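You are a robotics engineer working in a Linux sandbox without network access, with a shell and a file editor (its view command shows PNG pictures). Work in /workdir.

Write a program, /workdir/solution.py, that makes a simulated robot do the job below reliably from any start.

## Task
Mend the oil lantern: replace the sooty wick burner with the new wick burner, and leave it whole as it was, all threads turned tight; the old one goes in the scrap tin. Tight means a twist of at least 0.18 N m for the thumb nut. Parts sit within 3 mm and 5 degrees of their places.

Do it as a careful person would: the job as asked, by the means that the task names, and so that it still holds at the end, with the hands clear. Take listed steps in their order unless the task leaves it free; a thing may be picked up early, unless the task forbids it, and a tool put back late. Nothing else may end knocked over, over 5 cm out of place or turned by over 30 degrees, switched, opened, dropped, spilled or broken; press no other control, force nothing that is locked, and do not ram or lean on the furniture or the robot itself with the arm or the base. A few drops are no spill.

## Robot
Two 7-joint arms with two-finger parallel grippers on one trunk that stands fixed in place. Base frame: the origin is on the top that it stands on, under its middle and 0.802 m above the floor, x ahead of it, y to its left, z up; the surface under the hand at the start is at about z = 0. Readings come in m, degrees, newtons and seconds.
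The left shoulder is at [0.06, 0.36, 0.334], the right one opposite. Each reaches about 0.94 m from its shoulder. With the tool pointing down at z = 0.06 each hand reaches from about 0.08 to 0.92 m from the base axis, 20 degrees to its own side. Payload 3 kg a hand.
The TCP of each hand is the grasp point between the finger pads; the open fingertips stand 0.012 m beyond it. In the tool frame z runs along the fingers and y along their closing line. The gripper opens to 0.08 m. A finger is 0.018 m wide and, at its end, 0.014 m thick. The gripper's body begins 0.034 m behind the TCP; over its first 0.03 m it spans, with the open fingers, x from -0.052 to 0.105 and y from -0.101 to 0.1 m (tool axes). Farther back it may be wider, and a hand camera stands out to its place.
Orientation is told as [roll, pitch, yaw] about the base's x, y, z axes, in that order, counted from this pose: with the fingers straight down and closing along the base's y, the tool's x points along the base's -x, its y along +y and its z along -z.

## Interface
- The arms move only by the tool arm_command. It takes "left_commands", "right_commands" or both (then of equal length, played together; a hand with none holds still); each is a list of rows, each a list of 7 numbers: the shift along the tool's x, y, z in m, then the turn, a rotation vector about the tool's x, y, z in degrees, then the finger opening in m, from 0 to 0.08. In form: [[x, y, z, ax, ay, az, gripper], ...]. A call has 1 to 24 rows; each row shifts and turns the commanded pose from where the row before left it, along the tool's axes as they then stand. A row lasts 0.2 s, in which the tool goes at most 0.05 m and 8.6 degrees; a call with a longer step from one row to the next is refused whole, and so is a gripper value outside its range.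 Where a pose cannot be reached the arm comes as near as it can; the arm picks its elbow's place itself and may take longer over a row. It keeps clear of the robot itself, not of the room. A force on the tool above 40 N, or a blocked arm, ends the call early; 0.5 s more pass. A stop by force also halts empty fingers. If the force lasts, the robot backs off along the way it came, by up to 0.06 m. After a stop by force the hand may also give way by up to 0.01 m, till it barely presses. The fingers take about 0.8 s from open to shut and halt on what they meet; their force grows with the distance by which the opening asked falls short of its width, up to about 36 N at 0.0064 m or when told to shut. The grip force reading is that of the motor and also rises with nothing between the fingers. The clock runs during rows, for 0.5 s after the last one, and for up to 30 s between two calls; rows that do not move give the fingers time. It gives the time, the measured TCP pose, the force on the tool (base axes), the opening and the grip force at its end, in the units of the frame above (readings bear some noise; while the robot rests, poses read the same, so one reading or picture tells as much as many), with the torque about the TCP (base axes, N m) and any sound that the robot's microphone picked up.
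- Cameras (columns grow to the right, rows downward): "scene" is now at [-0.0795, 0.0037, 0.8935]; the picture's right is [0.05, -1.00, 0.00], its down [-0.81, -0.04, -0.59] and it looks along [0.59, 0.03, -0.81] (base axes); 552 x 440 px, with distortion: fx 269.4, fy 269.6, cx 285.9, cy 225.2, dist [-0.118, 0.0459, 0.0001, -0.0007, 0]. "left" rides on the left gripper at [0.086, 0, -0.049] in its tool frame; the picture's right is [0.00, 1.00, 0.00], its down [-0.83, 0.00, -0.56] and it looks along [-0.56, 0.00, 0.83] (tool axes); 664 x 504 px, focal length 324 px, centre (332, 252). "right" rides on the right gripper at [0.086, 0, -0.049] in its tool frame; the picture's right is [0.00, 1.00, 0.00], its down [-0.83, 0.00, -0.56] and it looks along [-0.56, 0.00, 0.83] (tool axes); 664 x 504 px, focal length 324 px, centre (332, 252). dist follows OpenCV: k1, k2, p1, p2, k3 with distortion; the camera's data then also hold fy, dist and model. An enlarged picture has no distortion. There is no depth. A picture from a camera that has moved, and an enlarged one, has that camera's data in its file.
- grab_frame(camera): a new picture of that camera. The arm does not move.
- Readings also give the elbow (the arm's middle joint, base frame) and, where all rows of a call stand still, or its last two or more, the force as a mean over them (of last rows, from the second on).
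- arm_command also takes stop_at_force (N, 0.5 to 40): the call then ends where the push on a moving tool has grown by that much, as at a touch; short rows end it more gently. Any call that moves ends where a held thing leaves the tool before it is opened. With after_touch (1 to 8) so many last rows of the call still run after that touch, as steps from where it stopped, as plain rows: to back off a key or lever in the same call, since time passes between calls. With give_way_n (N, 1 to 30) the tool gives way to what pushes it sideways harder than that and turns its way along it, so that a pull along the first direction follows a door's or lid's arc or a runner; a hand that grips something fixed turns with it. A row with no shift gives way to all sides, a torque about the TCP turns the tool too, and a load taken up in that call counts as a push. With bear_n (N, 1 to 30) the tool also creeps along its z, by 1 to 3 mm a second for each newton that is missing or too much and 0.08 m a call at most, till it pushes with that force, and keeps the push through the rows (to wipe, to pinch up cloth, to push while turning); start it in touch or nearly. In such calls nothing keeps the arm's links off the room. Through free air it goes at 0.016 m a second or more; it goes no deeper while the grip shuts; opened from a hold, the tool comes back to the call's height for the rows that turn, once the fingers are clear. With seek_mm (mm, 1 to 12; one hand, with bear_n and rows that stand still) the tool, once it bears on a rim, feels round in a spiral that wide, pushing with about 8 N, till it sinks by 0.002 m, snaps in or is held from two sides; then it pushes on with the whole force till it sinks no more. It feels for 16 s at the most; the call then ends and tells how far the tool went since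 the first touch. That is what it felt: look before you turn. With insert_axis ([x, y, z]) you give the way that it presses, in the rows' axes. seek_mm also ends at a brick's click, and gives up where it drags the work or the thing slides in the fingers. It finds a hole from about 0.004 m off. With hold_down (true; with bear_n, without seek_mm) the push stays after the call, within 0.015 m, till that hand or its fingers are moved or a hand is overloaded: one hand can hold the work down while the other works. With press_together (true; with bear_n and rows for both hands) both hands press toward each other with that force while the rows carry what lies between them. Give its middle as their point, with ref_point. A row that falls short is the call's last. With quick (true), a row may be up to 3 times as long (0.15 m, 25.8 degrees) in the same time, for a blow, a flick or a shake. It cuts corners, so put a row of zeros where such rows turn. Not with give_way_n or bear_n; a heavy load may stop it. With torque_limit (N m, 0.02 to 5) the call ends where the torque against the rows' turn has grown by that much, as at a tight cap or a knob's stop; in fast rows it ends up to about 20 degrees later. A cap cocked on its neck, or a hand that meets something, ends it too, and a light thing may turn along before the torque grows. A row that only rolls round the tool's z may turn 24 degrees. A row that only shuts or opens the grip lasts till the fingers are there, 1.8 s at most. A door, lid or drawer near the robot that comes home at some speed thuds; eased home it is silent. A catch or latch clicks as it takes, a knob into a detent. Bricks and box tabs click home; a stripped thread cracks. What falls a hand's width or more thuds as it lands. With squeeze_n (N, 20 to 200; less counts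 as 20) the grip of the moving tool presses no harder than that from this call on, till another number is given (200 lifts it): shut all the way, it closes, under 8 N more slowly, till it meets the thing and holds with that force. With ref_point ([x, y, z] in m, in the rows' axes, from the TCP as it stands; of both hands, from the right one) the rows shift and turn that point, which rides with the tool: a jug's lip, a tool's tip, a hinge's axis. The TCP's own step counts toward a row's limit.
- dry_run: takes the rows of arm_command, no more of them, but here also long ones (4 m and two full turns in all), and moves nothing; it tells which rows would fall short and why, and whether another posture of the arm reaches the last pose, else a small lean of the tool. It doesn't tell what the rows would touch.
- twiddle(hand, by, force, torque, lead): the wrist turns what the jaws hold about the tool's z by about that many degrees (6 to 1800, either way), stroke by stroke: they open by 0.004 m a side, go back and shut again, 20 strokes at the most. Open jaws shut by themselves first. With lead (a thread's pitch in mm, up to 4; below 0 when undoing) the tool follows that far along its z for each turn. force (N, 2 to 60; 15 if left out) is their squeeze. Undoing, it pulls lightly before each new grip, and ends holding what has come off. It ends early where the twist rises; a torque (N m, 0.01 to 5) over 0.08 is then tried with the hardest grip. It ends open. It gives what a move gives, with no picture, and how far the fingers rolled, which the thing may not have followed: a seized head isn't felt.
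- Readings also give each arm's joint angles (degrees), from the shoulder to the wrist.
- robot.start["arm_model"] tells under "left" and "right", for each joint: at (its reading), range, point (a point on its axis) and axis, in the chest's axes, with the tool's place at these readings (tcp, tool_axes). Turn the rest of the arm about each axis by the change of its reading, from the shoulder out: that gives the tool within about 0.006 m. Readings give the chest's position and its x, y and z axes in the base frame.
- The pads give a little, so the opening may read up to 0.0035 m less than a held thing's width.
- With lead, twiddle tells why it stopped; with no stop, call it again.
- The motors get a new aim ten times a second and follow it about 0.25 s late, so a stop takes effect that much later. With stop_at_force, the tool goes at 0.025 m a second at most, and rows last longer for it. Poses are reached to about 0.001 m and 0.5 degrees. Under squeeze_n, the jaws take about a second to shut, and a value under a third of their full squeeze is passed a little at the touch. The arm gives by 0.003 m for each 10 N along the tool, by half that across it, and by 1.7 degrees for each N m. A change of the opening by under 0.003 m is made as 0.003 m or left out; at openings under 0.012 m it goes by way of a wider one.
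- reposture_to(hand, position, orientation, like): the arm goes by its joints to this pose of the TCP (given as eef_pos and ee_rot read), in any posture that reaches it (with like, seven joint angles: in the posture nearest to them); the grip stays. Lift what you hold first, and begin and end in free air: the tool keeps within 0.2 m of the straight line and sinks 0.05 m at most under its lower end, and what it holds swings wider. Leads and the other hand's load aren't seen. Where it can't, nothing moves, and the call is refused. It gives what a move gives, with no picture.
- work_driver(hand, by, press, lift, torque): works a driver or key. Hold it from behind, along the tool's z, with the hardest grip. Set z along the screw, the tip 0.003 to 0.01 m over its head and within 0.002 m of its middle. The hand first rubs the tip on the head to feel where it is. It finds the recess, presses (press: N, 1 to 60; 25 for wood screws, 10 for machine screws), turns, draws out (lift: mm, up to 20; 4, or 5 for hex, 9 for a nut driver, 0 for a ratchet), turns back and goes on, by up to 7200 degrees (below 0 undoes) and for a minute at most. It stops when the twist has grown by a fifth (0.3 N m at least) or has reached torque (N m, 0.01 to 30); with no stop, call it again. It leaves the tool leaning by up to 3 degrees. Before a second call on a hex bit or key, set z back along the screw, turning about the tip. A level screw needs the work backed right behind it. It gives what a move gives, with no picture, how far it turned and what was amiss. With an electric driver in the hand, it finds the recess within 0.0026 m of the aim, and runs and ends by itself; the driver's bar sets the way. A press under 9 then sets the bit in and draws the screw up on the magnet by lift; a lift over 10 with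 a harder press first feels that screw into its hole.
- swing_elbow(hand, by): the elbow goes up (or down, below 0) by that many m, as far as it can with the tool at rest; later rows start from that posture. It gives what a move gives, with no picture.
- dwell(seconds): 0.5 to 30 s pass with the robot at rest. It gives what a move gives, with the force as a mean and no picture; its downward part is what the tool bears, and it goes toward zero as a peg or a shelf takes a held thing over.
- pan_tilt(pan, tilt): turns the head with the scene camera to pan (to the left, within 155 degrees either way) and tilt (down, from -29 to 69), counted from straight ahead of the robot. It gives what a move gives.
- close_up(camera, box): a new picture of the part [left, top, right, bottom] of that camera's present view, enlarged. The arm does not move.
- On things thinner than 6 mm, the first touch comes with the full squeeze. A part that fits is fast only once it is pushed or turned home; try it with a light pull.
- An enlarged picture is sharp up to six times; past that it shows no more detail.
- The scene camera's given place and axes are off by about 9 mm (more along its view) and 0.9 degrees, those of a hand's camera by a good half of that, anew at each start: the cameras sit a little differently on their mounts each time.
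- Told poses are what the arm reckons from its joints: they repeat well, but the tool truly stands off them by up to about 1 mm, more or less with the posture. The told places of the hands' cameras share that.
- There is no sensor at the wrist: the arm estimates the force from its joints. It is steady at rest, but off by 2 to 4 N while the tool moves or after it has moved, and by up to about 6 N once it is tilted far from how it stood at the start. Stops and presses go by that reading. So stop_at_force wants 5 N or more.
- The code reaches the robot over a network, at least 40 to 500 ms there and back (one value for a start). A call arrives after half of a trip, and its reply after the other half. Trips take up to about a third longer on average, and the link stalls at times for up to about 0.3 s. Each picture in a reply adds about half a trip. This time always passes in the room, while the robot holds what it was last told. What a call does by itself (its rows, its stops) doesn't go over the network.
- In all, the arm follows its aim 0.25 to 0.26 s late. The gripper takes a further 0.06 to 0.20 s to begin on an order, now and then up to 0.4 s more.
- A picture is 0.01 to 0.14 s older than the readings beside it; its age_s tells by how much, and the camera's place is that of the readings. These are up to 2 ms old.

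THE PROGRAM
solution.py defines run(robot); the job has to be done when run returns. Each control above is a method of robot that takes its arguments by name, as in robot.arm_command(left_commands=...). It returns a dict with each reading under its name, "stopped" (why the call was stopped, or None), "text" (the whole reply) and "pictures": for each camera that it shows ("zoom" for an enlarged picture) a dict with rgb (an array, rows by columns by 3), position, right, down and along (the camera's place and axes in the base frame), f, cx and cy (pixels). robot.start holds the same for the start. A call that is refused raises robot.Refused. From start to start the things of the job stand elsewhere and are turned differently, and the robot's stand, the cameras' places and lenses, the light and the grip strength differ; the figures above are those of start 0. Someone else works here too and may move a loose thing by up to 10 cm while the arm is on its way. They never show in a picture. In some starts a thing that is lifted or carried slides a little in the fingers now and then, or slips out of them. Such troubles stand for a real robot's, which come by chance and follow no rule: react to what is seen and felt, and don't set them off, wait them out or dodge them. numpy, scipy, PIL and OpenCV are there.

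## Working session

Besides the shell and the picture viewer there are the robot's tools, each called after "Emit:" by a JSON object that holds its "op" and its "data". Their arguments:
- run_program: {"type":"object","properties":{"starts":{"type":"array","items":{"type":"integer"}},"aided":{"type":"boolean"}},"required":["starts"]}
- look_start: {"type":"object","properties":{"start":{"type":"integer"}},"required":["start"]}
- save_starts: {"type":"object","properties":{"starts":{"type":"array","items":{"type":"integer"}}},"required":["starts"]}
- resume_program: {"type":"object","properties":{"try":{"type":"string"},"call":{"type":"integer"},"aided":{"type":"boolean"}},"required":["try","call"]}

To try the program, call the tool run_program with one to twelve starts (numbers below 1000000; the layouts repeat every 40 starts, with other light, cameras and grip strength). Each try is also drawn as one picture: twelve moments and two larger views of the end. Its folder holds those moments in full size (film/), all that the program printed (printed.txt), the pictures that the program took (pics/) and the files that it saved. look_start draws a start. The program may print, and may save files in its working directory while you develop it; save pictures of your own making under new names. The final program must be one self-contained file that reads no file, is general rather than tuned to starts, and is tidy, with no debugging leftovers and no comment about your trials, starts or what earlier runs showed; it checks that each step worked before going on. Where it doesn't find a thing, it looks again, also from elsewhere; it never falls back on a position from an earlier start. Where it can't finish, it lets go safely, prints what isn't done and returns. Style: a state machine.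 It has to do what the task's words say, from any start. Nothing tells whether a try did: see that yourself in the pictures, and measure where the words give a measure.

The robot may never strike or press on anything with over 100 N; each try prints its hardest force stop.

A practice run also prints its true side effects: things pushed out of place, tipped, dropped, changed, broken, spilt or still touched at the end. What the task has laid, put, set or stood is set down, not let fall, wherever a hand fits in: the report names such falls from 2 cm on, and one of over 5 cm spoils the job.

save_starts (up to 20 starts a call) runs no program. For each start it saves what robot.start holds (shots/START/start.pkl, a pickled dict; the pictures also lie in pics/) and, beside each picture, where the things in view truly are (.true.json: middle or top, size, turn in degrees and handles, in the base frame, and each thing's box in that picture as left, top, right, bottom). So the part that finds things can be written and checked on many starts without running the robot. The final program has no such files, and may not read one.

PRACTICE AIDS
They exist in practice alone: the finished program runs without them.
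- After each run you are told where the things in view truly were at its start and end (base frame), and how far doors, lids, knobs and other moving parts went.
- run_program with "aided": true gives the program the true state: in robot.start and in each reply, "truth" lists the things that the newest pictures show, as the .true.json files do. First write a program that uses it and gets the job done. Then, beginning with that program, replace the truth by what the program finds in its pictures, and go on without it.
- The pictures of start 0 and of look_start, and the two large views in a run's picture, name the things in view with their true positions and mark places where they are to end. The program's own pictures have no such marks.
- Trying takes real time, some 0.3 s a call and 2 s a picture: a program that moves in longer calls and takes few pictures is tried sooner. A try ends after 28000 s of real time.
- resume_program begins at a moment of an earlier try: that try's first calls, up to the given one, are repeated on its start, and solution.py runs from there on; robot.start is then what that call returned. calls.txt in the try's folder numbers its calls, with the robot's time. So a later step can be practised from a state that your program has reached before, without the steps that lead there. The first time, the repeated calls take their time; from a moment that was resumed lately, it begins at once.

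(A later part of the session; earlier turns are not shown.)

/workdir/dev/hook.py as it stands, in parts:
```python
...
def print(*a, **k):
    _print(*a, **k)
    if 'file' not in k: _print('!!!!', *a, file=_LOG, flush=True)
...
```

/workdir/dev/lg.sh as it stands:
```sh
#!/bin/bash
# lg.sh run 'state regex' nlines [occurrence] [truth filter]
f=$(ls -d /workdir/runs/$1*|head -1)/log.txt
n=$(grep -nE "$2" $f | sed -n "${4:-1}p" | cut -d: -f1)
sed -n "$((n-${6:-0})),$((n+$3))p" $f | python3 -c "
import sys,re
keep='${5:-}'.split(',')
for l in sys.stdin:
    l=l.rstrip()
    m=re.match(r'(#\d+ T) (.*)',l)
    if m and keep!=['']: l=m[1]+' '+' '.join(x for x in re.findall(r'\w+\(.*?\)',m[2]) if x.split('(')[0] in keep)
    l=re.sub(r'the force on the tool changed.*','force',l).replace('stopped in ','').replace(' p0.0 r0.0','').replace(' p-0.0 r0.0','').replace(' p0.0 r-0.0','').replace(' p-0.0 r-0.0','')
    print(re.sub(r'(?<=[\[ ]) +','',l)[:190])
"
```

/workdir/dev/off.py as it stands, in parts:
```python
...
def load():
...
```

```bash
cd /workdir; dev/lg.sh 030_start6 '== PICK_UP new' 85 1 new; echo; dev/lg.sh 030_start12 '== PICK_UP hood' 66 1 hd
```

```text
== PICK_UP new burner t=624 call 346
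#347 627s r 7r (600.7,229.6,203.0) y0.0 p-1.6 r2.0 e[-0.7 0.3 0.4] [0.2 0. 0. ] F[-0.7 2.7 -0.8] Tz-0.13 w47.9/48
#348 630s r 14r (452.9,-131.6,203.0) y30.2 e[-0.9 1.1 0.8] [0. -0. -0.] F[-0.9 3.7 -2. ] Tz0.0 w47.9/48
#349 T new(505,-101,10 y61)
 [106] see_standing.search [349] (505.0,-100.5,10.0) y0.0 q0.64 0.0s
#350 632s r 6r (505.0,-100.5,203.0) y30.2 e[0.6 -0.1 -0.3] [-0. -0. -0.] F[-0.7 1.4 -1.9] Tz-0.08 w47.9/48
#351 634s r 7r (504.9,-100.5,91.0) y30.2 e[-0.3 -0.5 0.4] [-0. -0. -0.] F[-1.5 2.2 -0.1] Tz0.08 w47.9/48
#352 T new(474,-9,5 y20 t90)
 [107] see_standing.search [352] (485.7,-43.4,10.0) y0.0 q0.06 0.0s
!!!! PICK_UP: the new burner does not stand where it should
== NEXT_TASK new burner t=634 call 352
== HUNT new burner t=634 call 352
#353 636s r 7r (504.6,-101.0,203.0) y30.2 e[0. 0.4 0.1] [0. 0. 0.] F[-1.4 1.7 -3. ] Tz-0.15 w47.9/48
#354 640s r 16r (470.4,-51.5,203.1) y-54.8 e[-0.1 0.8 -0.5] [-0. -0.2 -0. ] F[-0.6 1.1 -0.5] Tz-0.16 w47.9/48
#355 T new(474,-9,5 y20 t90)
#356 645s r 19r (470.8,-149.7,203.0) y55.2 e[0. -0.1 -0.1] [-0. -0.1 -0. ] F[-1.4 3.2 0.8] Tz0.03 w47.9/48
#357 T new(474,-9,5 y20 t90)
#358 650s r 19r (563.0,-115.7,203.0) y165.2 e[0.1 -0.1 -0.3] [-0.1 -0.2 0.1] F[-1.6 0.8 -0.9] Tz0.05 w47.9/48
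#359 T new(474,-9,5 y20 t90)
 [108] see_fallen.locate [355, 357, 359] (480.7,-30.1,25.6) y200.1 p3.3 r88.2 q0.71 6.1s tilt88 head110 mid[473. -9. 26.]
== RETRIEVE new burner t=650 call 359
#360 659s r 12r (477.1,-20.2,203.0) y110.2 p-15.0 r-0.0 e[0. -0.1 -0.4] [0.2 0.2 0. ] F[-0.2 1.7 -0.6] Tz0.0 w47.9/48
#361 661s r 7r (477.1,-20.2,105.3) y110.2 p-15.0 r-0.0 e[-0.1 0. -0.1] [0.2 0.1 0. ] F[-1.2 0.3 0.4] Tz0.04 w47.9/48
#362 664s r 10r (477.0,-20.2,75.3) y110.2 p-15.0 r-0.0 e[0.5 0.4 -0. ] [-0.3 0.1 0. ] F[0.4 1.3 1.8] Tz0.05 w47.9/48 stop8
#363 667s r 14r (472.6,-8.1,27.0) y110.2 p-15.0 r0.0 e[-0.2 -0. 0.2] [-0.3 0.1 -0. ] F[-1.3 0.9 0. ] Tz0.09 w47.9/48 stop8
#364 669s r 2r (472.5,-8.1,27.1) y110.0 p-15.0 r0.0 e[-0.2 -0.1 -0.2] [-0.1 0.1 -0. ] F[-1.7 1.1 0. ] Tz0.08 w30.4/0 sque200
#365 674s r 21r (476.9,-20.2,75.4) y110.0 p-15.0 r0.0 e[-0.1 -0.2 -0.1] [-0.1 0.1 -0. ] F[-0.2 0.8 -1.6] Tz-0.09 w30.4/0 stop12
#366 678s r 18r (476.9,-20.3,214.5) y110.0 p-14.9 r0.0 e[-0.5 -0.5 0.2] [-0.1 0. -0. ] F[0.3 2.4 -2.4] Tz-0.02 w30.4/0
== NEXT_TASK new burner t=678 call 366
== STAND_UP new burner t=678 call 366
#367 682s r 16r (489.9,-251.8,214.5) y133.8 p-12.0 r-0.0 e[1.2 -0.2 -0.4] [-0. -0.4 0.1] F[-0.7 1.5 -2.1] Tz-0.09 w30.4/0
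#368 685s r 12r (489.8,-251.8,71.5) y133.8 p-12.0 r-0.0 e[0.9 -0.2 -0.6] [0.1 -0.2 -0.2] F[-1.1 1.7 0.3] Tz0.01 w30.4/0
#369 688s r 11r (489.8,-251.9,40.5) y133.8 p-12.0 r0.0 e[0.2 -0. -0.1] [-0. 0.2 0.1] F[-0.1 1.8 0.8] Tz0.1 w30.4/0 stop8
#370 691s r 15r (489.7,-251.7,19.0) y133.8 p-11.9 r0.1 e[-0. -0.5 8.1] [-0. 0.1 0. ] F[-3.4 0.8 -0.9] Tz-0.15 w30.4/0 stop5 row 11 : force
#371 692s r 3r (489.7,-251.7,27.1) y133.8 p-11.9 r0.1 e[-0.1 -0.5 -0.1] [-0. 0.1 0. ] F[-3.3 1.1 -1.7] Tz-0.16 w48.4/48
#372 695s r 10r (489.7,-251.7,84.6) y133.8 p-11.9 r0.1 e[0.2 -0.2 -0.1] [-0. 0.1 0. ] F[-0.6 0.3 -0.2] Tz0.01 w48.4/48
== HUNT new burner t=695 call 372
#373 697s r 7r (489.8,-251.9,203.0) y133.8 p-11.9 r0.1 e[0. -0.5 0. ] [-0. 0.1 0. ] F[-0.9 2.4 -1.7] Tz-0.09 w48.4/48
#374 701s r 19r (497.2,-230.5,203.0) y22.7 p-5.9 r0.0 e[-0.4 -0.2 -0.3] [0.4 -0.3 0.1] F[1.1 2.8 -0.5] Tz-0.05 w48.4/48
#375 706s r 19r (504.7,-208.9,203.0) y-88.5 e[0.2 0.2 -0.3] [-0. 0. 0.1] F[-1.5 2.8 -0.9] Tz0.0 w48.4/48
#376 T new(491,-254,6 y44 t90)
#377 710s r 19r (450.5,-290.9,203.0) y21.5 e[0.1 -0.1 0.4] [-0. 0.1 -0. ] F[-2.2 1.2 -1.2] Tz-0.03 w48.4/48
#378 T new(491,-254,6 y44 t90)
#379 715s r 19r (546.1,-313.8,203.0) y131.5 e[-0.3 0.4 0.1] [-0.1 0.1 0.1] F[-2.3 2.5 0.3] Tz0.02 w48.4/48
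#380 T new(491,-254,6 y44 t90)
 [109] see_fallen.locate [376, 378, 380] (506.5,-269.7,25.7) y224.7 p-0.7 r89.7 q0.70 4.7s tilt90 head135 mid[491. -254. 26.]
== RETRIEVE new burner t=715 call 380
#381 724s r 16r (508.4,-273.6,203.0) y43.1 p-16.5 r0.0 e[0.1 -0.4 -0. ] [-0.1 0.3 0.1] F[-0.5 2.8 -1.2] Tz-0.14 w48.4/48
#382 728s r 16r (470.9,-233.5,203.0) y-45.3 p-33.0 r-0.0 e[0.2 -0.5 -0.2] [0. -0.1 0.2] F[-0.2 4.5 -1.9] Tz-0.24 w48.4/48
#383 730s r 7r (470.8,-233.6,98.9) y-45.3 p-33.0 r0.0 e[-0.5 0.9 -0.1] [0.1 -0.1 0.2] F[-2. 4.6 -1.5] Tz-0.08 w48.4/48
#384 733s r 11r (470.9,-233.6,68.9) y-45.3 p-33.0 r0.0 e[-0.2 0.4 0.2] [0.1 -0.1 0.1] F[-1.5 4.8 -1.3] Tz0.1 w48.4/48 stop8 the right forearm leant on something, up to 10 N
#385 736s r 15r (490.0,-252.9,27.0) y-45.3 p-33.0 r-0.0 e[-0.3 0.2 0.2] [-0.2 0.2 -0.3] F[-1.4 4.3 -1.9] Tz-0.07 w48.4/48 stop8 the right forearm leant on something, up to 11 N
#386 738s r 2r (489.9,-252.8,27.1) y-45.4 p-32.9 r-0.2 e[-0.2 0.2 -0.1] [-0.1 0.1 -0.1] F[-1.2 4.4 -2. ] Tz-0.07 w30.3/0 sque200
#387 743s r 21r (470.9,-233.4,69.1) y-45.4 p-32.9 r-0.2 e[-0.2 -0.1 0. ] [-0.1 0.1 -0.1] F[-0.5 3.4 -4. ] Tz-0.16 w30.3/0 stop12
#388 747s r 19r (470.7,-233.4,215.0) y-45.5 p-32.9 r-0.2 e[-0.2 -0.4 0.1] [-0. 0.1 -0.1] F[-1.3 4.9 -4.3] Tz-0.31 w30.3/0
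== NEXT_TASK new burner t=747 call 388
== STAND_UP new burner t=747 call 388
#389 752s r 16r (489.8,-251.8,215.0) y-45.9 p57.0 r0.0 e[0.1 0.1 -0.3] [0.3 -0.1 0.5] F[-0.4 -0.4 0.3] Tz-0.18 w30.3/0
#390 755s r 11r (489.8,-251.9,79.0) y-45.9 p57.0 r-0.0 e[0.1 -0.1 -0.2] [0.3 0.1 0.4] F[0. -0.2 0.7] Tz-0.11 w30.3/0
#391 758s r 11r (489.8,-251.8,48.0) y-45.9 p57.0 r-0.0 e[-0.3 0. 0.1] [0.3 0.1 0.4] F[0.6 0.3 2. ] Tz0.0 w30.3/0 stop8
#392 760s r 15r (489.2,-251.3,25.9) y-45.7 p57.1 r0.2 e[0.4 -0.2 9.5] [0.1 0. 0.3] F[0.3 -1.3 2.1] Tz-0.04 w30.3/0 stop5 row 11 : force
#393 762s r 3r (489.2,-251.3,35.4) y-45.7 p57.1 r0.2 e[0.5 -0.1 -0.1] [0.6 0. 0.3] F[-1. -1.4 1.8] Tz-0.09 w48.3/48
#394 764s r 10r (489.2,-251.3,93.0) y-45.7 p57.1 r0.2 e[0.2 -0.4 -0.4] [0.6 0. 0.3] F[0.7 -0.5 -0.3] Tz-0.07 w48.3/48
== HUNT new burner t=764 call 394
#395 766s r 7r (489.3,-251.5,203.0) y-45.4 p57.1 r0.3 e[0.6 0.3 0.2] [-0.3 0.1 -0.5] F[-2. -0.1 0.1] Tz-0.23 w48.3/48
#396 770s r 12r (455.1,-201.0,203.0) y-55.7 e[0.6 -0. -0.1] [-0.2 -0.1 -0.1] F[-2.6 1. -0.5] Tz-0.04 w48.3/48
#397 T new(489,-251,10 y60)
#398 774s r 19r (453.9,-299.2,203.0) y54.3 e[-0.4 0.6 -0.3] [0.3 -0.1 -0.1] F[-1.6 2.4 -1.9] Tz-0.03 w48.3/48
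#399 T new(489,-251,10 y60)
#400 779s r 19r (546.7,-266.8,203.0) y164.3 e[0.4 -0.1 -0.2] [0.2 0. 0.2] F[-1.4 1.6 0.2] Tz-0.03 w48.3/48
#401 T new(489,-251,10 y60)
 [110] see_fallen.locate [397, 399, 401] (488.0,-250.7,10.2) y88.7 p-0.3 r0.7 q0.73 5.0s tilt1 head-24 mid[488. -251. 33.]
== PICK_UP new burner t=779 call 401
#402 788s r 15r (488.3,-266.2,203.0) y89.4 p-0.0 r0.1 e[-0. 0.4 0. ] [-0.3 0. 0. ] F[0.3 2. -2.1] Tz0.06 w48.3/48
#403 791s r 14r (429.9,-265.6,203.0) y14.3 e[0.3 0.4 -0.3] [-0. -0.2 0.1] F[-0.1 2.4 -0.9] Tz-0.1 w48.3/48
#404 T new(489,-251,10 y60)
 [111] see_standing.search [404] (488.7,-250.8,10.0) y0.0 q0.64 0.0s
#405 793s r 6r (488.7,-250.8,203.0) y14.3 e[0.1 -0.1 0.1] [0. -0. 0.] F[-3.4 2.7 -0.9] Tz-0.03 w48.3/48
#406 795s r 7r (488.7,-250.8,91.0) y14.3 e[-0.5 -0.1 0.3] [0.1 -0. 0. ] F[-3.5 2.2 -1.6] Tz0.05 w48.3/48
#407 T new(489,-251,10 y60)
 [112] see_standing.search [407] (488.6,-250.3,10.0) y0.0 q0.69 0.0s
#408 799s r 16r (488.6,-250.3,33.5) y14.3 e[-0. -0.5 -0.3] [0. -0.1 0. ] F[-1.2 0.7 0.3] Tz-0.04 w48.3/48 stop8
#409 801s r 2r (488.6,-250.6,33.4) y14.3 e[-0. -0.1 -0.2] [0. 0. 0.] F[-1.3 0.6 0.5] Tz-0.06 w30.3/0 sque200
#410 803s r 11r (488.6,-250.6,53.4) y14.3 e[0.4 0.1 -0.5] [0. -0.1 0. ] F[-0.4 2.3 -3. ] Tz-0.25 w30.3/0 stop12
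#411 808s r 21r (488.8,-250.5,214.2) y14.3 p-0.1 r-0.0 e[0.6 0.1 0.4] [0. -0. 0.] F[-1.4 3.2 -1.1] Tz-0.11 w30.3/0
== FIT new burner t=808 call 411

== PICK_UP hood t=634 call 322
#323 635s r 2r (729.5,-112.4,203.0) y56.9 p-0.2 r0.2 e[-0.3 0. -0.1] [0. -0. -0.] F[-1.4 -2. -1.4] Tz0.12 w51.9/52
#324 638s r 11r (495.6,-214.4,203.0) y18.6 e[0.2 -0.5 -0.4] [0.1 -0.1 -0.2] F[-2.3 -0.3 0.1] Tz0.12 w51.9/52
#325 T hd(552,-196,10 y109)
 [97] see_standing.search [325] (552.9,-195.3,10.0) y108.6 q0.90 0.1s
#326 640s r 6r (552.9,-195.3,203.0) y18.6 e[0.5 -0. -0.3] [0.1 -0.1 -0.2] F[-2.6 0.5 1.6] Tz0.33 w51.9/52
#327 642s r 7r (552.9,-195.3,84.0) y18.6 e[-0.4 0.3 0.3] [0.1 0.3 0.1] F[-0.2 1.1 0.4] Tz0.12 w51.9/52
#328 T hd(552,-196,10 y109)
 [98] see_standing.search [328] (552.4,-195.4,10.0) y108.7 q0.93 0.1s
#329 646s r 14r (552.4,-195.4,37.5) y18.6 e[-0.1 0.2 0.4] [0.1 0.3 0.1] F[-1.4 -1.2 2.9] Tz0.21 w51.9/52 stop8
#330 647s r 2r (552.4,-195.3,37.7) y18.6 p0.1 r0.1 e[-0.1 0.1 0.2] [-0.3 0.1 0. ] F[-2.2 -0.7 2.8] Tz0.16 w36.9/0 sque200
#331 650s r 11r (552.4,-195.3,57.7) y18.6 p0.1 r0.1 e[-0.6 -0.2 -0.1] [-0.3 0.1 0. ] F[-1.5 -1.6 -3.9] Tz0.05 w36.9/0 stop12
#332 655s r 21r (552.1,-195.4,218.9) y18.5 p0.2 r0.1 e[-0.4 0.1 0. ] [-0.2 -0.1 0. ] F[-1.1 0. -1. ] Tz0.0 w36.9/0
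== FIT hood t=655 call 332
#333 659s r 16r (765.2,-112.2,218.9) y1.7 e[-0.6 -0.7 0.6] [0.4 -0.1 0.3] F[-0.3 -0.1 -0.9] Tz0.17 w35.7/0
#334 T hd(765,-113,189 y107)
 [99] see_held.locate [334] (761.8,-113.0,191.0) y93.6 p-0.2 r-0.3 q0.09 0.0s
 [100] see_held.locate [334] (762.4,-113.2,190.0) y95.5 p0.3 r9.9 q0.21 0.1s
!!!! FIT: cannot make out the hood in the fingers
== NEXT_TASK hood t=659 call 334
== STAND_UP hood t=659 call 334
#335 664s r 15r (665.2,-299.2,219.2) y-5.9 p-0.0 r0.2 e[-0.8 0.9 0.8] [-0.5 -0.2 -0.6] F[0.2 1.3 -0.1] Tz0.04 w35.7/0
#336 668s r 15r (565.7,-485.4,218.9) y-13.9 e[-1.8 1.2 -0.1] [0. -0.2 -0.2] F[-1.8 1.1 -0.9] Tz0.08 w35.7/0
#337 668s r 2r (565.8,-485.4,218.9) y-13.9 e[0.3 -0.2 0.6] [0.1 0.3 0.3] F[-0.4 -1.1 -2.1] Tz0.18 w35.7/0
#338 671s r 11r (565.8,-485.3,83.1) y-13.9 e[0.1 -0.2 0.3] [-0.5 -0. 0.3] F[-0.8 -1.4 -0.1] Tz0.24 w35.7/0
#339 674s r 11r (565.7,-485.4,52.2) y-13.9 e[0.6 0.2 -0.4] [0.1 0.1 -0.2] F[-0.1 -1.6 1.1] Tz0.18 w35.7/0 stop8
#340 677s r 15r (566.0,-485.3,29.6) y-13.9 p0.0 r-0.1 e[0.6 -0.2 10.7] [0.1 -0. 0. ] F[-1.7 0.2 1.4] Tz0.16 w35.7/0 stop5 row 10 : force
#341 678s r 7r (566.0,-485.3,30.1) y-13.9 p0.0 r-0.1 e[0.7 -0.3 10.2] [0.1 -0. 0. ] F[-2. 0.3 0.9] Tz0.15 w35.7/0 stop5 row 3 : force
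#342 680s r 3r (566.0,-485.3,40.3) y-13.9 p0.0 r-0.1 e[0.3 -0.1 0. ] [0.1 -0. 0. ] F[-0.6 -0.2 -0.1] Tz0.09 w51.8/52
#343 682s r 9r (566.0,-485.4,86.8) y-13.9 p0.0 r-0.1 e[-0.2 -0. -0.2] [0.1 -0. 0. ] F[-1.2 -0.2 0.3] Tz0.19 w51.8/52
== HUNT hood t=682 call 343
#344 684s r 7r (565.9,-485.4,203.0) y-13.8 p0.0 r-0.1 e[0.5 -0.1 0.2] [0. -0. 0.] F[-0.5 -1. 0.8] Tz0.18 w51.8/52
#345 688s r 16r (576.1,-426.8,203.0) y-99.0 e[0.5 0.2 -0.3] [0.2 0. 0.1] F[-1. -1.2 0.7] Tz0.15 w51.8/52
#346 T hd(566,-486,10 y91)
#347 693s r 19r (507.9,-497.5,203.0) y11.0 e[-0.5 -0.2 -0.3] [-0. -0.1 0.2] F[-1. -1.2 1.3] Tz0.14 w51.8/52
#348 T hd(566,-486,10 y91)
#349 697s r 19r (597.7,-537.4,203.0) y121.0 e[-0.4 -0.1 -0.2] [-0. -0. 0.3] F[-1.2 0. -1.4] Tz0.15 w51.8/52
#350 T hd(566,-486,10 y91)
 [101] see_fallen.locate [346, 348, 350] (566.7,-485.6,10.5) y91.2 p0.1 r0.4 q0.93 12.1s tilt0 head17 mid[567. -486. 35.]
== PICK_UP hood t=697 call 350
#351 714s r 20r (506.7,-486.8,203.0) y1.1 e[0.1 0.6 0.1] [-0. 0.2 0.1] F[-0.3 -0.6 0.2] Tz0.18 w51.8/52
#352 T hd(566,-486,10 y91)
 [102] see_standing.search [352] (567.0,-485.6,10.0) y91.2 q0.90 0.1s
#353 717s r 6r (567.0,-485.6,203.0) y1.2 e[0.4 0.1 0.5] [-0.1 -0.2 0. ] F[-1.4 0.4 1.9] Tz0.12 w51.8/52
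#354 719s r 7r (567.0,-485.6,84.0) y1.2 e[-0.3 -0.1 -0. ] [-0.1 -0.2 0. ] F[-1.7 -1.5 0.9] Tz0.05 w51.8/52
#355 T hd(566,-486,10 y91)
 [103] see_standing.search [355] (566.6,-485.5,10.0) y91.2 q0.93 0.1s
#356 722s r 14r (566.6,-485.5,37.5) y1.2 e[0.1 -0.2 0.3] [-0.1 -0.2 0. ] F[-1.3 -0.8 1.3] Tz0.08 w51.8/52 stop8
#357 724s r 2r (566.6,-485.6,37.7) y1.1 p-0.1 r-0.0 e[0.2 0. 0.1] [-0. 0.2 0.1] F[-2.6 -1.3 0.3] Tz0.12 w36.9/0 sque200
#358 727s r 11r (566.6,-485.6,57.7) y1.1 p-0.1 r-0.0 e[-0.1 -0.1 -0.3] [-0. 0.2 0.1] F[-1.9 -1.6 -0.4] Tz0.13 w36.9/0 stop12
#359 732s r 21r (566.6,-485.7,218.8) y1.1 e[-0.1 0.3 -0.1] [-0. 0.1 0.1] F[-0.9 1.6 -2.1] Tz-0.02 w36.7/0
== FIT hood t=732 call 359
#360 735s r 15r (665.9,-298.8,218.8) y1.4 e[0.1 0.3 -0.6] [0.1 0.2 0.1] F[-0.8 1.2 -0.7] Tz0.25 w36.7/0
#361 739s r 15r (765.2,-112.2,218.8) y1.7 e[-0.4 -0.3 -0.7] [-0.2 -0.2 -0.1] F[-2.4 -1. -1.7] Tz0.09 w36.7/0
#362 T hd(764,-113,187 y94 t1)
 [104] see_held.locate [362] (764.6,-113.1,188.4) y94.7 p0.2 r-0.3 q0.83 0.0s
 [105] see_held.locate [362] (764.5,-112.5,188.4) y94.2 p0.9 r-0.2 q0.86 0.1s
 grasp (-0.3,-0.9,-29.7) y93.2 p0.1 r-0.1
 [106] see_lantern.fit [362] (728.5,-113.1,10.0) y91.7 q0.80 0.0s
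#363 741s r 6r (728.9,-112.2,218.4) y-1.5 p0.1 r0.1 e[0.2 0. -0. ] [0.2 -0. -0.1] F[-1.4 0.2 0.3] Tz0.08 w36.7/0
#364 743s r 7r (728.9,-112.2,207.9) y-1.5 p0.1 r0.1 e[0.1 0.1 0.2] [0.2 -0. -0.1] F[-0.5 1.1 0.7] Tz0.01 w36.7/0 stop8
#365 746s r 8r (728.9,-112.2,200.9) y-1.5 p0.1 r0.1 e[0.3 0.4 0.3] [0.2 -0. -0.1] F[0. -0.4 -1.1] Tz0.04 w36.7/0 stop8
#366 749s r 15r (729.0,-112.0,178.7) y-1.4 p0.1 r0.0 e[0.3 -0.2 2.8] [0.2 -0. 0.4] F[-1.1 0. 0.4] Tz0.07 w36.7/0 stop5 row 15 : force
#367 750s r 3r (729.0,-112.0,181.5) y-1.4 p0.1 r0.0 e[0.3 -0.2 0. ] [0.2 -0. 0.4] F[-0.6 0.5 0.2] Tz0.07 w51.7/52
#368 753s r 9r (729.0,-112.0,228.0) y-1.4 p0.1 r0.0 e[0.3 -0.5 -0. ] [0.2 -0. 0.4] F[-1.3 -1.2 1.9] Tz0.17 w51.7/52
#369 T hd(729,-113,152 y92)
 [107] see_seated.fit [369] (728.9,-112.3,151.3) y91.7 q0.76 0.0s
```

```bash
cd /workdir; ls runs/030_start6 runs/030_start6/film; sed -n '380,390p' runs/030_start6/calls.txt | cut -c1-300; cat runs/030_start6/*.txt | grep -i -n -E "elbow" | head -3; cat shots/6/pics/000_scene.true.json 2>/dev/null | python3 -c "
import json,sys
d=json.load(sys.stdin)
for t in (d if isinstance(d,list) else d.get('things',d)): print(t)"
```

```text
runs/030_start6:
calls.txt
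film
film.png
log.txt
pics
printed.txt
recs.pkl
snaps.pkl
solution.py

runs/030_start6/film:
00_0s.png
01_58s.png
02_94s.png
03_149s.png
04_237s.png
05_329s.png
06_503s.png
07_659s.png
08_818s.png
09_1012s.png
10_1184s.png
11_1414s.png
380 715.2 s grab_frame
381 724.3 s arm_command
382 728.1 s arm_command
383 730.1 s arm_command
384 732.9 s arm_command
385 736.5 s arm_command
386 738.0 s arm_command
387 742.8 s arm_command
388 747.2 s arm_command
389 752.0 s arm_command
390 754.8 s arm_command
{'name': 'lantern base', 'centre': [0.647, -0.085, 0.088], 'size': [0.136, 0.136, 0.156], 'yaw': 82.0, 'tilt': 0, 'foot_top_z': [0.01, 0.166], 'box': [317, 205, 351, 238]}
{'name': 'new wick burner', 'centre': [0.505, -0.101, 0.033], 'size': [0.032, 0.032, 0.046], 'yaw': 61.0, 'tilt': 0, 'foot_top_z': [0.01, 0.056], 'box': [332, 246, 341, 256]}
{'name': 'glass chimney', 'centre': [0.647, -0.085, 0.1], 'size': [0.056, 0.054, 0.1], 'yaw': 82.0, 'tilt': 0, 'foot_top_z': [0.05, 0.15], 'box': [327, 207, 343, 223]}
{'name': 'lantern hood', 'centre': [0.647, -0.085, 0.17], 'size': [0.132, 0.058, 0.038], 'yaw': 82.0, 'tilt': 0, 'foot_top_z': [0.151, 0.19], 'box': [319, 193, 355, 211]}
{'name': 'thumb nut', 'centre': [0.64, -0.137, 0.163], 'size': [0.026, 0.024, 0.015], 'yaw': 82.0, 'tilt': 0, 'foot_top_z': [0.155, 0.17], 'box': [348, 199, 355, 206]}
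{'name': 'thumb nut', 'centre': [0.655, -0.034, 0.163], 'size': [0.026, 0.024, 0.015], 'yaw': 82.0, 'tilt': 0, 'foot_top_z': [0.155, 0.17], 'box': [321, 194, 328, 200]}
{'name': 'sooty wick burner', 'centre': [0.647, -0.085, 0.073], 'size': [0.032, 0.032, 0.046], 'yaw': 82.0, 'tilt': 0, 'foot_top_z': [0.05, 0.096], 'box': [331, 211, 339, 220]}
{'name': 'scrap tin', 'top': [0.6, 0.229, 0.014], 'size': [0.124, 0.094], 'yaw': 90.0}
{'name': 'scrap tin', 'centre': [0.6, 0.229, 0.025], 'size': [0.13, 0.1, 0.03], 'yaw': 90.0, 'tilt': 0, 'foot_top_z': [0.01, 0.04], 'box': [240, 212, 275, 237]}
{'name': 'grey work board', 'centre': [0.585, -0.101, 0.01], 'size': [0.9, 0.37, 0.02], 'yaw': 90.0, 'tilt': 0, 'foot_top_z': [0.0, 0.02], 'box': [218, 196, 455, 292]}
```

View /workdir/runs/030_start6/film.png

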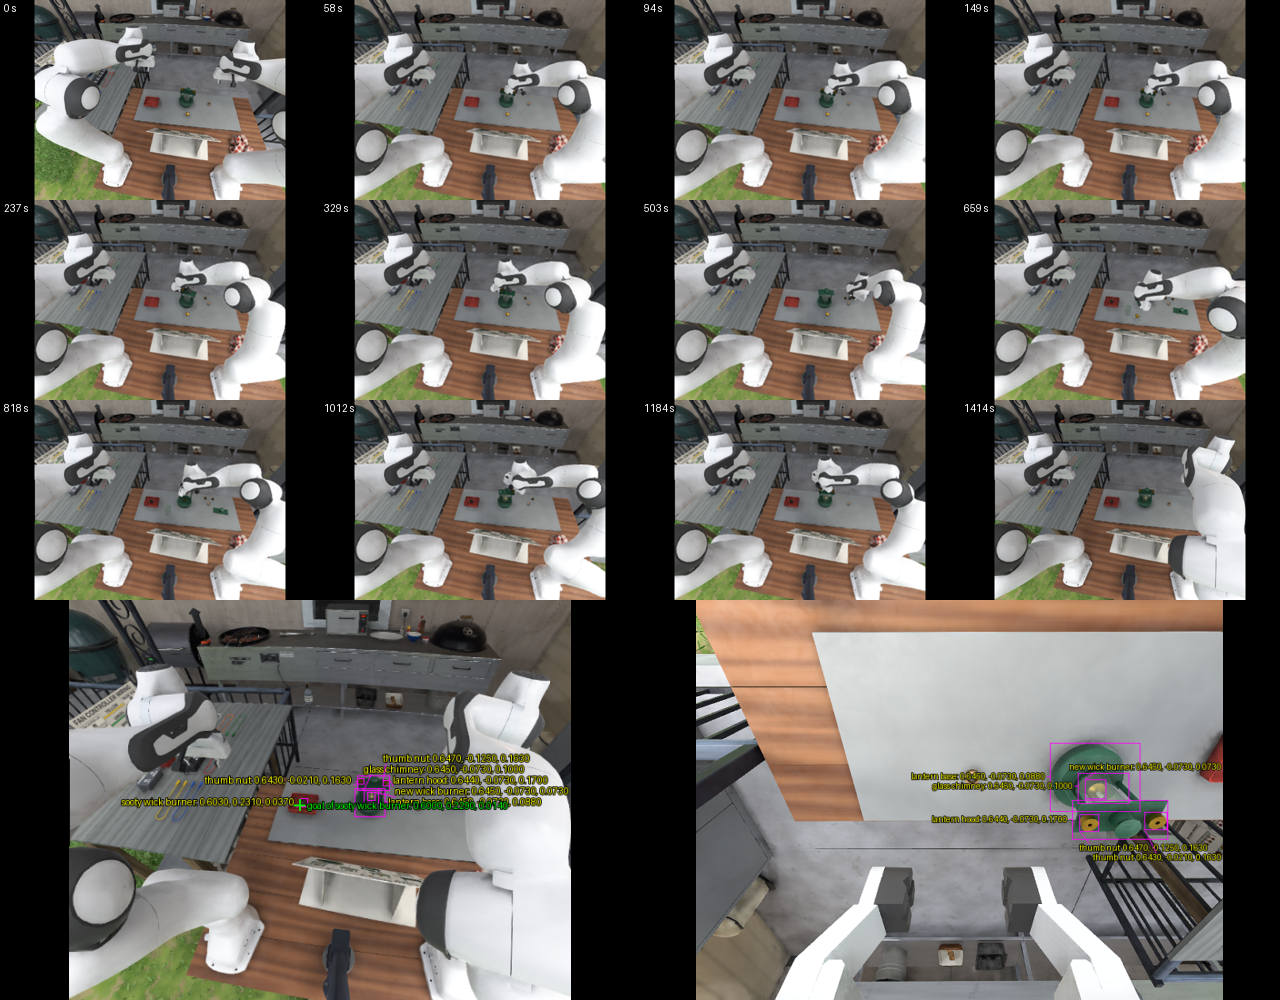

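```bash
cd /workdir; python3 - <<'E'
import pickle,json
s=pickle.load(open('shots/6/start.pkl','rb'))
print(json.dumps(s['arm_model']['right']))
print({k:v for k,v in s.items() if k not in('pictures','arm_model','text')})
E
ls shots
```

```text
{"at": [1.05, -8.62, 3.97, 123.57, 0.64, 65.04, 4.67], "range": [[-164.0, 164.0], [-99.0, 99.0], [-164.0, 164.0], [6.0, 174.0], [-164.0, 164.0], [-33.0, 179.0], [-209.0, 119.0]], "point": [[0.06, -0.36, 0.0], [0.06, -0.36, 0.0], [0.0127, -0.3609, 0.3125], [0.0939, -0.3537, 0.3248], [0.4755, -0.3214, 0.2375], [0.4755, -0.3214, 0.2375], [0.5632, -0.3142, 0.1305]], "axis": [[0.0, 0.0, 1.0], [-0.0184, 0.9998, 0.0], [-0.1498, -0.0028, 0.9887], [-0.0867, 0.9962, -0.0104], [0.9035, 0.0743, -0.4221], [-0.082, 0.9966, -0.0003], [0.0, -0.0003, -1.0]], "slides": [false, false, false, false, false, false, false], "tcp": [0.5632, -0.3142, 0.0305], "tool_axes": [[-1.0, -0.0006, 0.0], [-0.0006, 1.0, -0.0003], [0.0, -0.0003, -1.0]]}
{'stopped': None, 'time_s': 0.0, 'left_eef_pos': [0.5994, 0.2723, 0.3879], 'left_ee_rot': [-0.1, 0.0, 0.1], 'left_ft_force': [0.0, 0.0, 0.0], 'left_wrist_torque': [0.0, 0.0, 0.0], 'left_width': 0.08, 'left_grip_force': 0.0, 'left_joint angles': [5.3, -2.3, 3.8, 112.9, 0.2, 69.3, 9.1], 'left_elbow': [0.129, 0.348, 0.6531], 'right_eef_pos': [0.5633, -0.3142, 0.3645], 'right_ee_rot': [0.0, 0.0, 0.0], 'right_ft_force': [0.0, 0.0, 0.0], 'right_wrist_torque': [0.0, 0.0, 0.0], 'right_width': 0.08, 'right_grip_force': 0.1, 'right_joint angles': [1.1, -8.6, 4.0, 123.6, 0.6, 65.0, 4.7], 'right_elbow': [0.094, -0.3542, 0.659], 'chest position': [-0.0002, 0.0, 0.334], 'chest axes': [[1.0, 0.0, 0.0], [0.0, 1.0, 0.0], [0.0, 0.0, 1.0]], 'head pan, tilt': [6.9, 51.6]}
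0
1
10
11
12
13
14
15
16
17
18
19
2
20
21
22
23
24
25
26
27
28
29
3
30
31
32
33
34
35
36
37
38
39
4
5
6
7
8
9
```

```bash
cd /workdir; python3 - <<'E'
import cv2,glob,numpy as np
a=cv2.imread('runs/030_start6/film/07_659s.png'); print(a.shape)
F=sorted(glob.glob('runs/030_start6/pics/*.png'),key=lambda x:int(x.split('/')[-1].split('_')[0]))
print(len(F),F[:5])
ims=[cv2.resize(a,(664,504))]+[cv2.imread(f) for f in F[4:7]]
cv2.imwrite('v/m1.png',np.vstack([np.hstack(ims[:2]),np.hstack(ims[2:])]))
E
cat shots/6/pics/000_*.true.json | python3 -c "
import sys,re
print(set(re.findall(r'\"name\": \"(.*?)\"',sys.stdin.read())))"
```

```text
(400, 640, 3)
141 ['runs/030_start6/pics/000_scene.png', 'runs/030_start6/pics/000_left.png', 'runs/030_start6/pics/000_right.png', 'runs/030_start6/pics/003_right.png', 'runs/030_start6/pics/006_right.png']
{'glass chimney', 'lantern hood', 'lantern base', 'thumb nut', 'sooty wick burner', 'grey work board', 'scrap tin', 'new wick burner'}
```

View /workdir/v/m1.png

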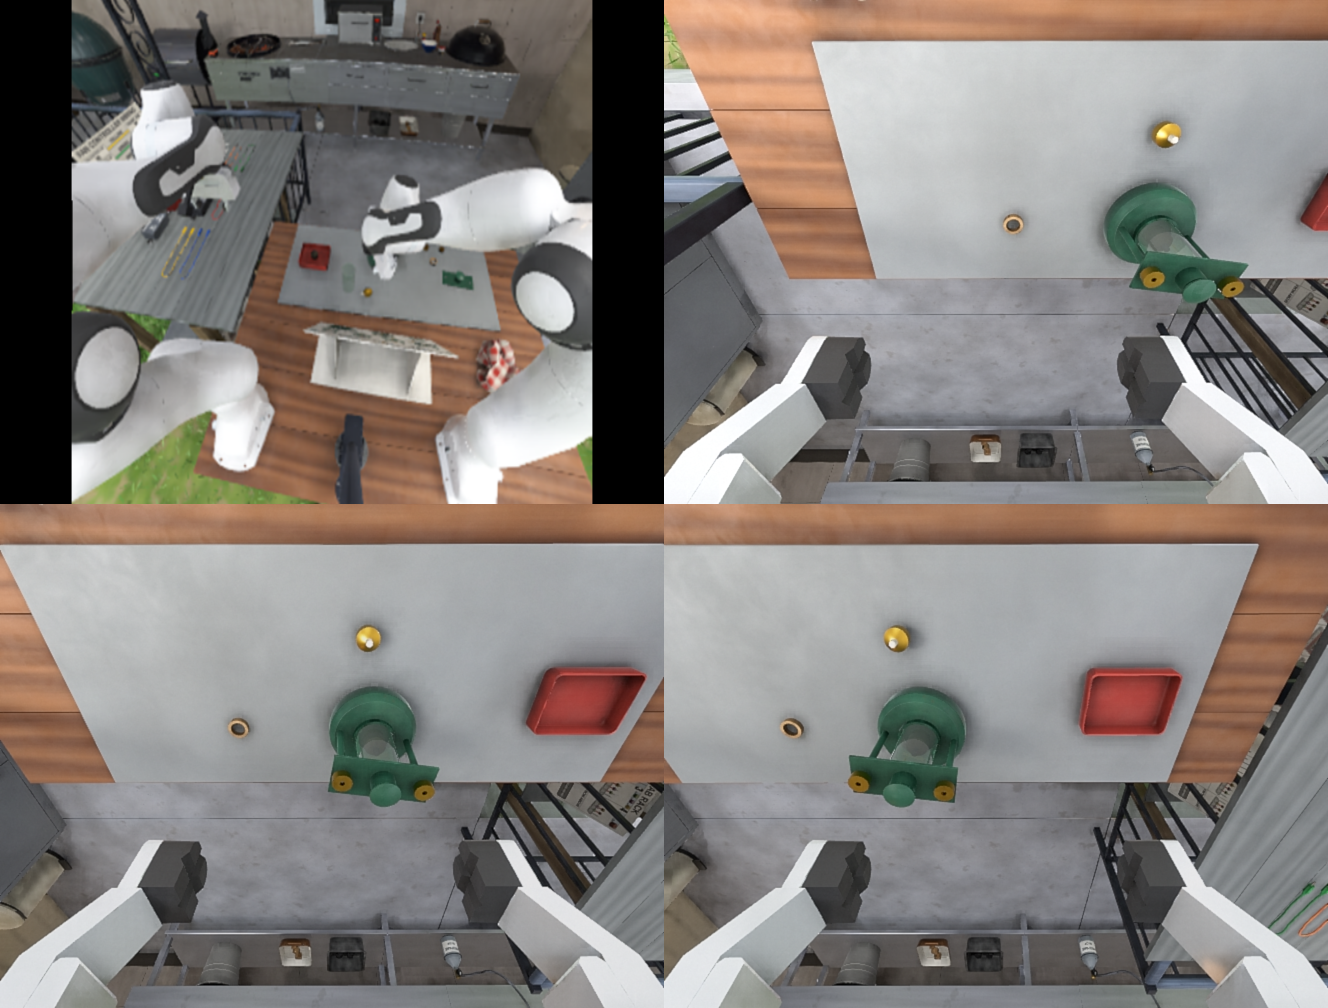

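```bash
cd /workdir; cat > dev/lh.py <<'E'
# lantern pose history per state
import sys,re,glob
for r in sys.argv[1:]:
  for d in sorted(glob.glob(f'/workdir/runs/{r}*')):
    last=None;st='';out=[]
    for l in open(d+'/log.txt'):
        if l.startswith('=='): st=l.split()[1][:6]+':'+l.split()[2][:3]
        m=re.match(r'#(\d+) T .*\bL\((-?\d+),(-?\d+),\d+ y(-?\d+)',l)
        if m:
            p=tuple(map(int,m.groups()[1:]))
            if last is None: first=p; last=p
            if abs(p[0]-last[0])>1 or abs(p[1]-last[1])>1 or abs(p[2]-last[2])>1:
                out.append(f"{st}#{m[1]}({p[0]-first[0]},{p[1]-first[1]},{p[2]-first[2]}°)"); last=p
    print(d.split('/')[-1],' '.join(out))
E
python3 dev/lh.py 027 028 030; dev/lg.sh 030_start6 '== UNSCREW first' 24 1 L,n
```

```text
027_start0 UNSCRE:fir#59(1,-1,2°) UNSCRE:fir#101(1,-3,3°) UNSCRE:sec#168(0,-1,4°) SCREW_:fir#369(2,-1,5°) SCREW_:fir#401(4,-1,6°) TIGHTE:fir#461(6,-1,7°) TIGHTE:fir#621(53,7,-46°)
027_start2 UNSCRE:fir#83(-2,0,-2°) UNSCRE:sec#180(-1,2,0°) SCREW_:fir#395(-2,0,-2°) SCREW_:fir#427(-2,-2,-3°) TIGHTE:fir#467(-3,-4,-5°) TIGHTE:fir#515(0,-3,-9°) SCREW_:sec#588(0,-1,-10°) SCREW_:sec#620(0,1,-10°) TIGHTE:sec#697(0,1,-12°) TIGHTE:sec#721(-19,15,-38°) SCREW_:sec#727(-19,13,-39°) SCREW_:sec#738(-25,-4,-52°)
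027_start3 UNSCRE:fir#53(-2,-1,-1°) UNSCRE:fir#83(-4,-2,-2°) UNSCRE:sec#192(-5,0,-1°) SCREW_:fir#415(-5,-2,-2°) TIGHTE:fir#499(-6,-4,-3°) TIGHTE:fir#518(-5,-4,-5°) TIGHTE:fir#537(-1,-4,-8°) TIGHTE:fir#549(11,-10,-24°) TIGHTE:fir#560(20,-18,-37°) SCREW_:sec#657(21,-16,-39°) TIGHTE:sec#775(21,-16,-41°) TIGHTE:sec#828(10,9,-69°)
027_start5 UNSCRE:fir#95(-1,-2,0°) UNSCRE:sec#180(-1,0,1°) SCREW_:fir#416(0,-2,0°) SCREW_:fir#456(0,-4,-1°) TIGHTE:fir#547(1,-5,-3°) TIGHTE:fir#559(17,-3,-21°) TIGHTE:sec#725(15,-2,-19°) TIGHTE:sec#744(14,-4,-21°)
028_start1 UNSCRE:fir#89(-2,0,-1°) UNSCRE:sec#168(-1,2,0°) UNSCRE:sec#180(-1,4,2°) UNSCRE:sec#198(-1,6,3°) PARK:sec#230(0,7,5°) SCREW_:fir#379(0,5,5°) SCREW_:fir#419(-1,3,3°) SCREW_:fir#459(-2,1,2°) TIGHTE:fir#517(-3,-1,0°) TIGHTE:fir#519(-1,-1,-2°) SCREW_:sec#554(0,1,-4°) SCREW_:sec#578(0,3,-3°) SCREW_:sec#626(-2,5,-2°)
028_start10 UNSCRE:fir#83(0,-2,1°) UNSCRE:sec#192(1,0,2°) SCREW_:fir#410(1,-2,1°)
028_start11 UNSCRE:fir#47(0,-2,0°) UNSCRE:fir#83(-2,-4,-2°) UNSCRE:sec#150(-3,-2,0°) UNSCRE:sec#192(-4,0,1°) SCREW_:fir#503(-2,-2,2°) TIGHTE:fir#584(0,-1,1°) TIGHTE:fir#586(7,3,-7°) SCREW_:sec#628(8,4,-9°) SCREW_:sec#660(8,6,-10°) TIGHTE:sec#739(7,8,-11°) TIGHTE:sec#751(3,7,-16°)
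028_start12 UNSCRE:fir#59(-1,-2,-1°) UNSCRE:fir#83(-3,-3,-2°) UNSCRE:sec#156(-3,-2,0°) PARK:sec#218(-3,0,1°) SCREW_:fir#417(-3,-2,1°) TIGHTE:fir#526(8,-2,-10°) SCREW_:sec#619(8,0,-10°) TIGHTE:sec#671(8,1,-12°)
028_start6 UNSCRE:fir#47(-1,-1,-2°) UNSCRE:fir#65(-3,-2,-2°) UNSCRE:fir#107(-5,-3,-4°) UNSCRE:sec#156(-5,-1,-3°) UNSCRE:sec#180(-5,0,-1°) UNSCRE:sec#192(-5,2,0°) SCREW_:fir#367(-5,2,2°) SCREW_:fir#391(-5,0,1°) SCREW_:fir#407(-4,-2,-1°) SCREW_:fir#455(-5,-4,-2°) TIGHTE:fir#491(-3,-5,-6°) SCREW_:sec#542(-4,-3,-5°) SCREW_:sec#574(-6,-2,-4°) SCREW_:sec#606(-7,-1,-2°) TIGHTE:sec#655(-9,0,-1°) TIGHTE:sec#668(-25,3,-19°)
028_start7 UNSCRE:fir#77(-2,0,0°) UNSCRE:sec#180(-1,2,1°) UNSCRE:sec#216(1,3,2°) SCREW_:fir#401(0,1,3°) TIGHTE:fir#498(0,0,1°) SCREW_:sec#570(-1,2,2°)
028_start8 UNSCRE:fir#65(-2,-1,-1°) UNSCRE:fir#107(-3,-2,-3°) UNSCRE:sec#156(-5,0,-1°) UNSCRE:sec#192(-4,2,-1°) SCREW_:fir#399(-4,0,-1°) SCREW_:fir#439(-4,-2,-3°) SCREW_:sec#591(-6,-1,-3°)
028_start9 UNSCRE:fir#71(0,-2,2°) UNSCRE:sec#150(0,-3,4°) UNSCRE:sec#216(1,-1,3°) SCREW_:fir#424(1,-3,3°) SCREW_:fir#464(0,-5,2°) TIGHTE:fir#566(8,-10,-7°) SCREW_:sec#593(9,-10,-9°) SCREW_:sec#673(9,-8,-9°) TIGHTE:sec#736(5,-5,-14°)
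030_start12 UNSCRE:fir#59(-2,-2,-1°) UNSCRE:fir#95(-4,-3,-3°) UNSCRE:sec#170(-5,-1,-1°) UNSCRE:sec#200(-6,1,1°) UNSCRE:sec#206(-6,3,2°) SCREW_:fir#405(-5,1,2°) SCREW_:fir#469(-5,-1,1°) SCREW_:sec#621(-6,1,2°)
030_start6 UNSCRE:fir#47(-2,-1,-2°) UNSCRE:fir#89(-4,-3,-4°) UNSCRE:fir#107(-6,-3,-5°) UNSCRE:sec#146(-7,-1,-3°) UNSCRE:sec#158(-7,1,-2°) UNSCRE:sec#164(-7,2,0°) UNSCRE:sec#176(-7,5,2°) UNSCRE:sec#194(-8,8,4°) UNSCRE:sec#200(-8,10,6°) UNSCRE:sec#235(-7,12,8°) UNSCRE:sec#261(-7,14,10°) UNSCRE:sec#283(-8,15,12°) SCREW_:fir#513(-6,13,12°) SCREW_:fir#529(-6,11,12°) SCREW_:fir#553(-5,9,13°) TIGHTE:fir#591(-3,8,14°) TIGHTE:fir#604(0,10,9°) SCREW_:sec#684(-1,12,10°)
== UNSCREW first thumb nut t=51 call 24
#25 54s r 8r (639.0,-136.6,227.2) y36.5 e[-0. 0.6 -0.2] [0.1 -0. -0.1] F[-0.5 2.1 -0.8] Tz0.07 w36.5/36
#26 T L(647,-85,10 y82) n(640,-137,155 y82) n(655,-34,155 y82)
 [7] see_lantern.fit [26] (646.8,-85.4,10.0) y81.3 q0.90 0.1s
#27 T L(647,-85,10 y82) n(640,-137,155 y82) n(655,-34,155 y82)
 [8] see_lantern.fit [27] (646.8,-85.3,10.0) y81.3 q0.91 0.1s
 [9] see_seated.fit [27] (638.7,-136.8,155.8) y81.3 q0.84 0.0s
#28 58s r 15r (638.7,-136.8,172.8) y36.3 e[0. -0.3 0. ] [0.3 -0. -0.1] F[-1.3 0.6 -0.3] Tz0.09 w36.5/36 stop8
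#29 T L(647,-85,10 y82) n(640,-137,155 y82) n(655,-34,155 y82)
 [10] see_lantern.fit [29] (646.3,-85.7,10.0) y80.9 q0.79 0.1s
 [11] see_seated.fit [29] (638.7,-136.6,155.2) y80.9 q0.78 0.0s
#30 59s r 2r (638.7,-136.7,172.2) y35.9 e[0.1 -0.4 -0.4] [-0.2 -0. -0.1] F[-0.9 1. 0.9] Tz0.03 w36.5/36
#31 60s r 2r (638.8,-136.9,172.0) y35.8 p0.0 r-0.1 e[-0.1 -0. -0.2] [0. -0. -0.] F[-1.5 1.5 1. ] Tz0.08 w24.4/0 sque200
#32 63s r 11r (638.8,-136.9,172.0) y35.8 p0.0 r-0.1 e[-0.1 0.1 0.3] [-0.3 -0. 0.2] F[-0.8 2.1 -1.6] Tz0.04 w36.4/36
#33 64s r 2r (638.8,-136.9,172.0) y35.8 p0.0 r-0.1 e[-0.2 0.2 0.1] [-0.2 -0. 0.2] F[-1. 1.8 -0.9] Tz0.08 w24.2/0 sque200
#34 67s r 11r (638.8,-136.9,172.0) y35.8 p0.0 r-0.1 e[-0.2 0.4 0. ] [0. 0.1 0.3] F[-1.9 1.8 -0.9] Tz-0.01 w36.2/36
#35 T L(646,-86,10 y81) n(638,-137,156 y-98) n(654,-34,155 y81)
 [12] see_lantern.fit [35] (646.1,-85.3,10.0) y81.5 q0.66 0.1s
 [13] see_seated.fit [35] (637.7,-137.1,155.9) y81.5 q0.76 0.0s
#36 69s r 2r (637.7,-137.1,172.9) y36.5 e[-0.2 0.4 0.1] [-0.2 0.1 0.2] F[-1.2 1.6 -1.8] Tz-0.06 w36.2/36
#37 70s r 2r (637.6,-136.9,172.9) y36.4 p0.1 r0.1 e[0.1 -0.3 -0.2] [-0.2 0. 0.1] F[0.1 -0.3 -0.9] Tz-0.09 w24.4/0 sque200
#38 73s r 11r (637.6,-136.9,172.9) y36.4 p0.1 r0.1 e[0.2 0.1 0.2] [-0.2 0. -0.1] F[0. 1. -1.9] Tz0.06 w36.4/36
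#39 74s r 2r (637.6,-136.9,172.9) y36.4 p0.1 r0.1 e[0.2 0.1 0.1] [-0.1 0. -0.1] F[-0.3 1.2 -2.1] Tz0.08 w24.2/0 sque200
#40 78s r 11r (637.6,-136.9,172.9) y36.4 p0.1 r0.1 e[0.1 -0.2 0.1] [-0.2 -0.1 0. ] F[0. 2.2 -2.6] Tz0.1 w36.2/36
#41 T L(646,-86,10 y81) n(638,-137,156 y83) n(654,-35,155 y81)
```

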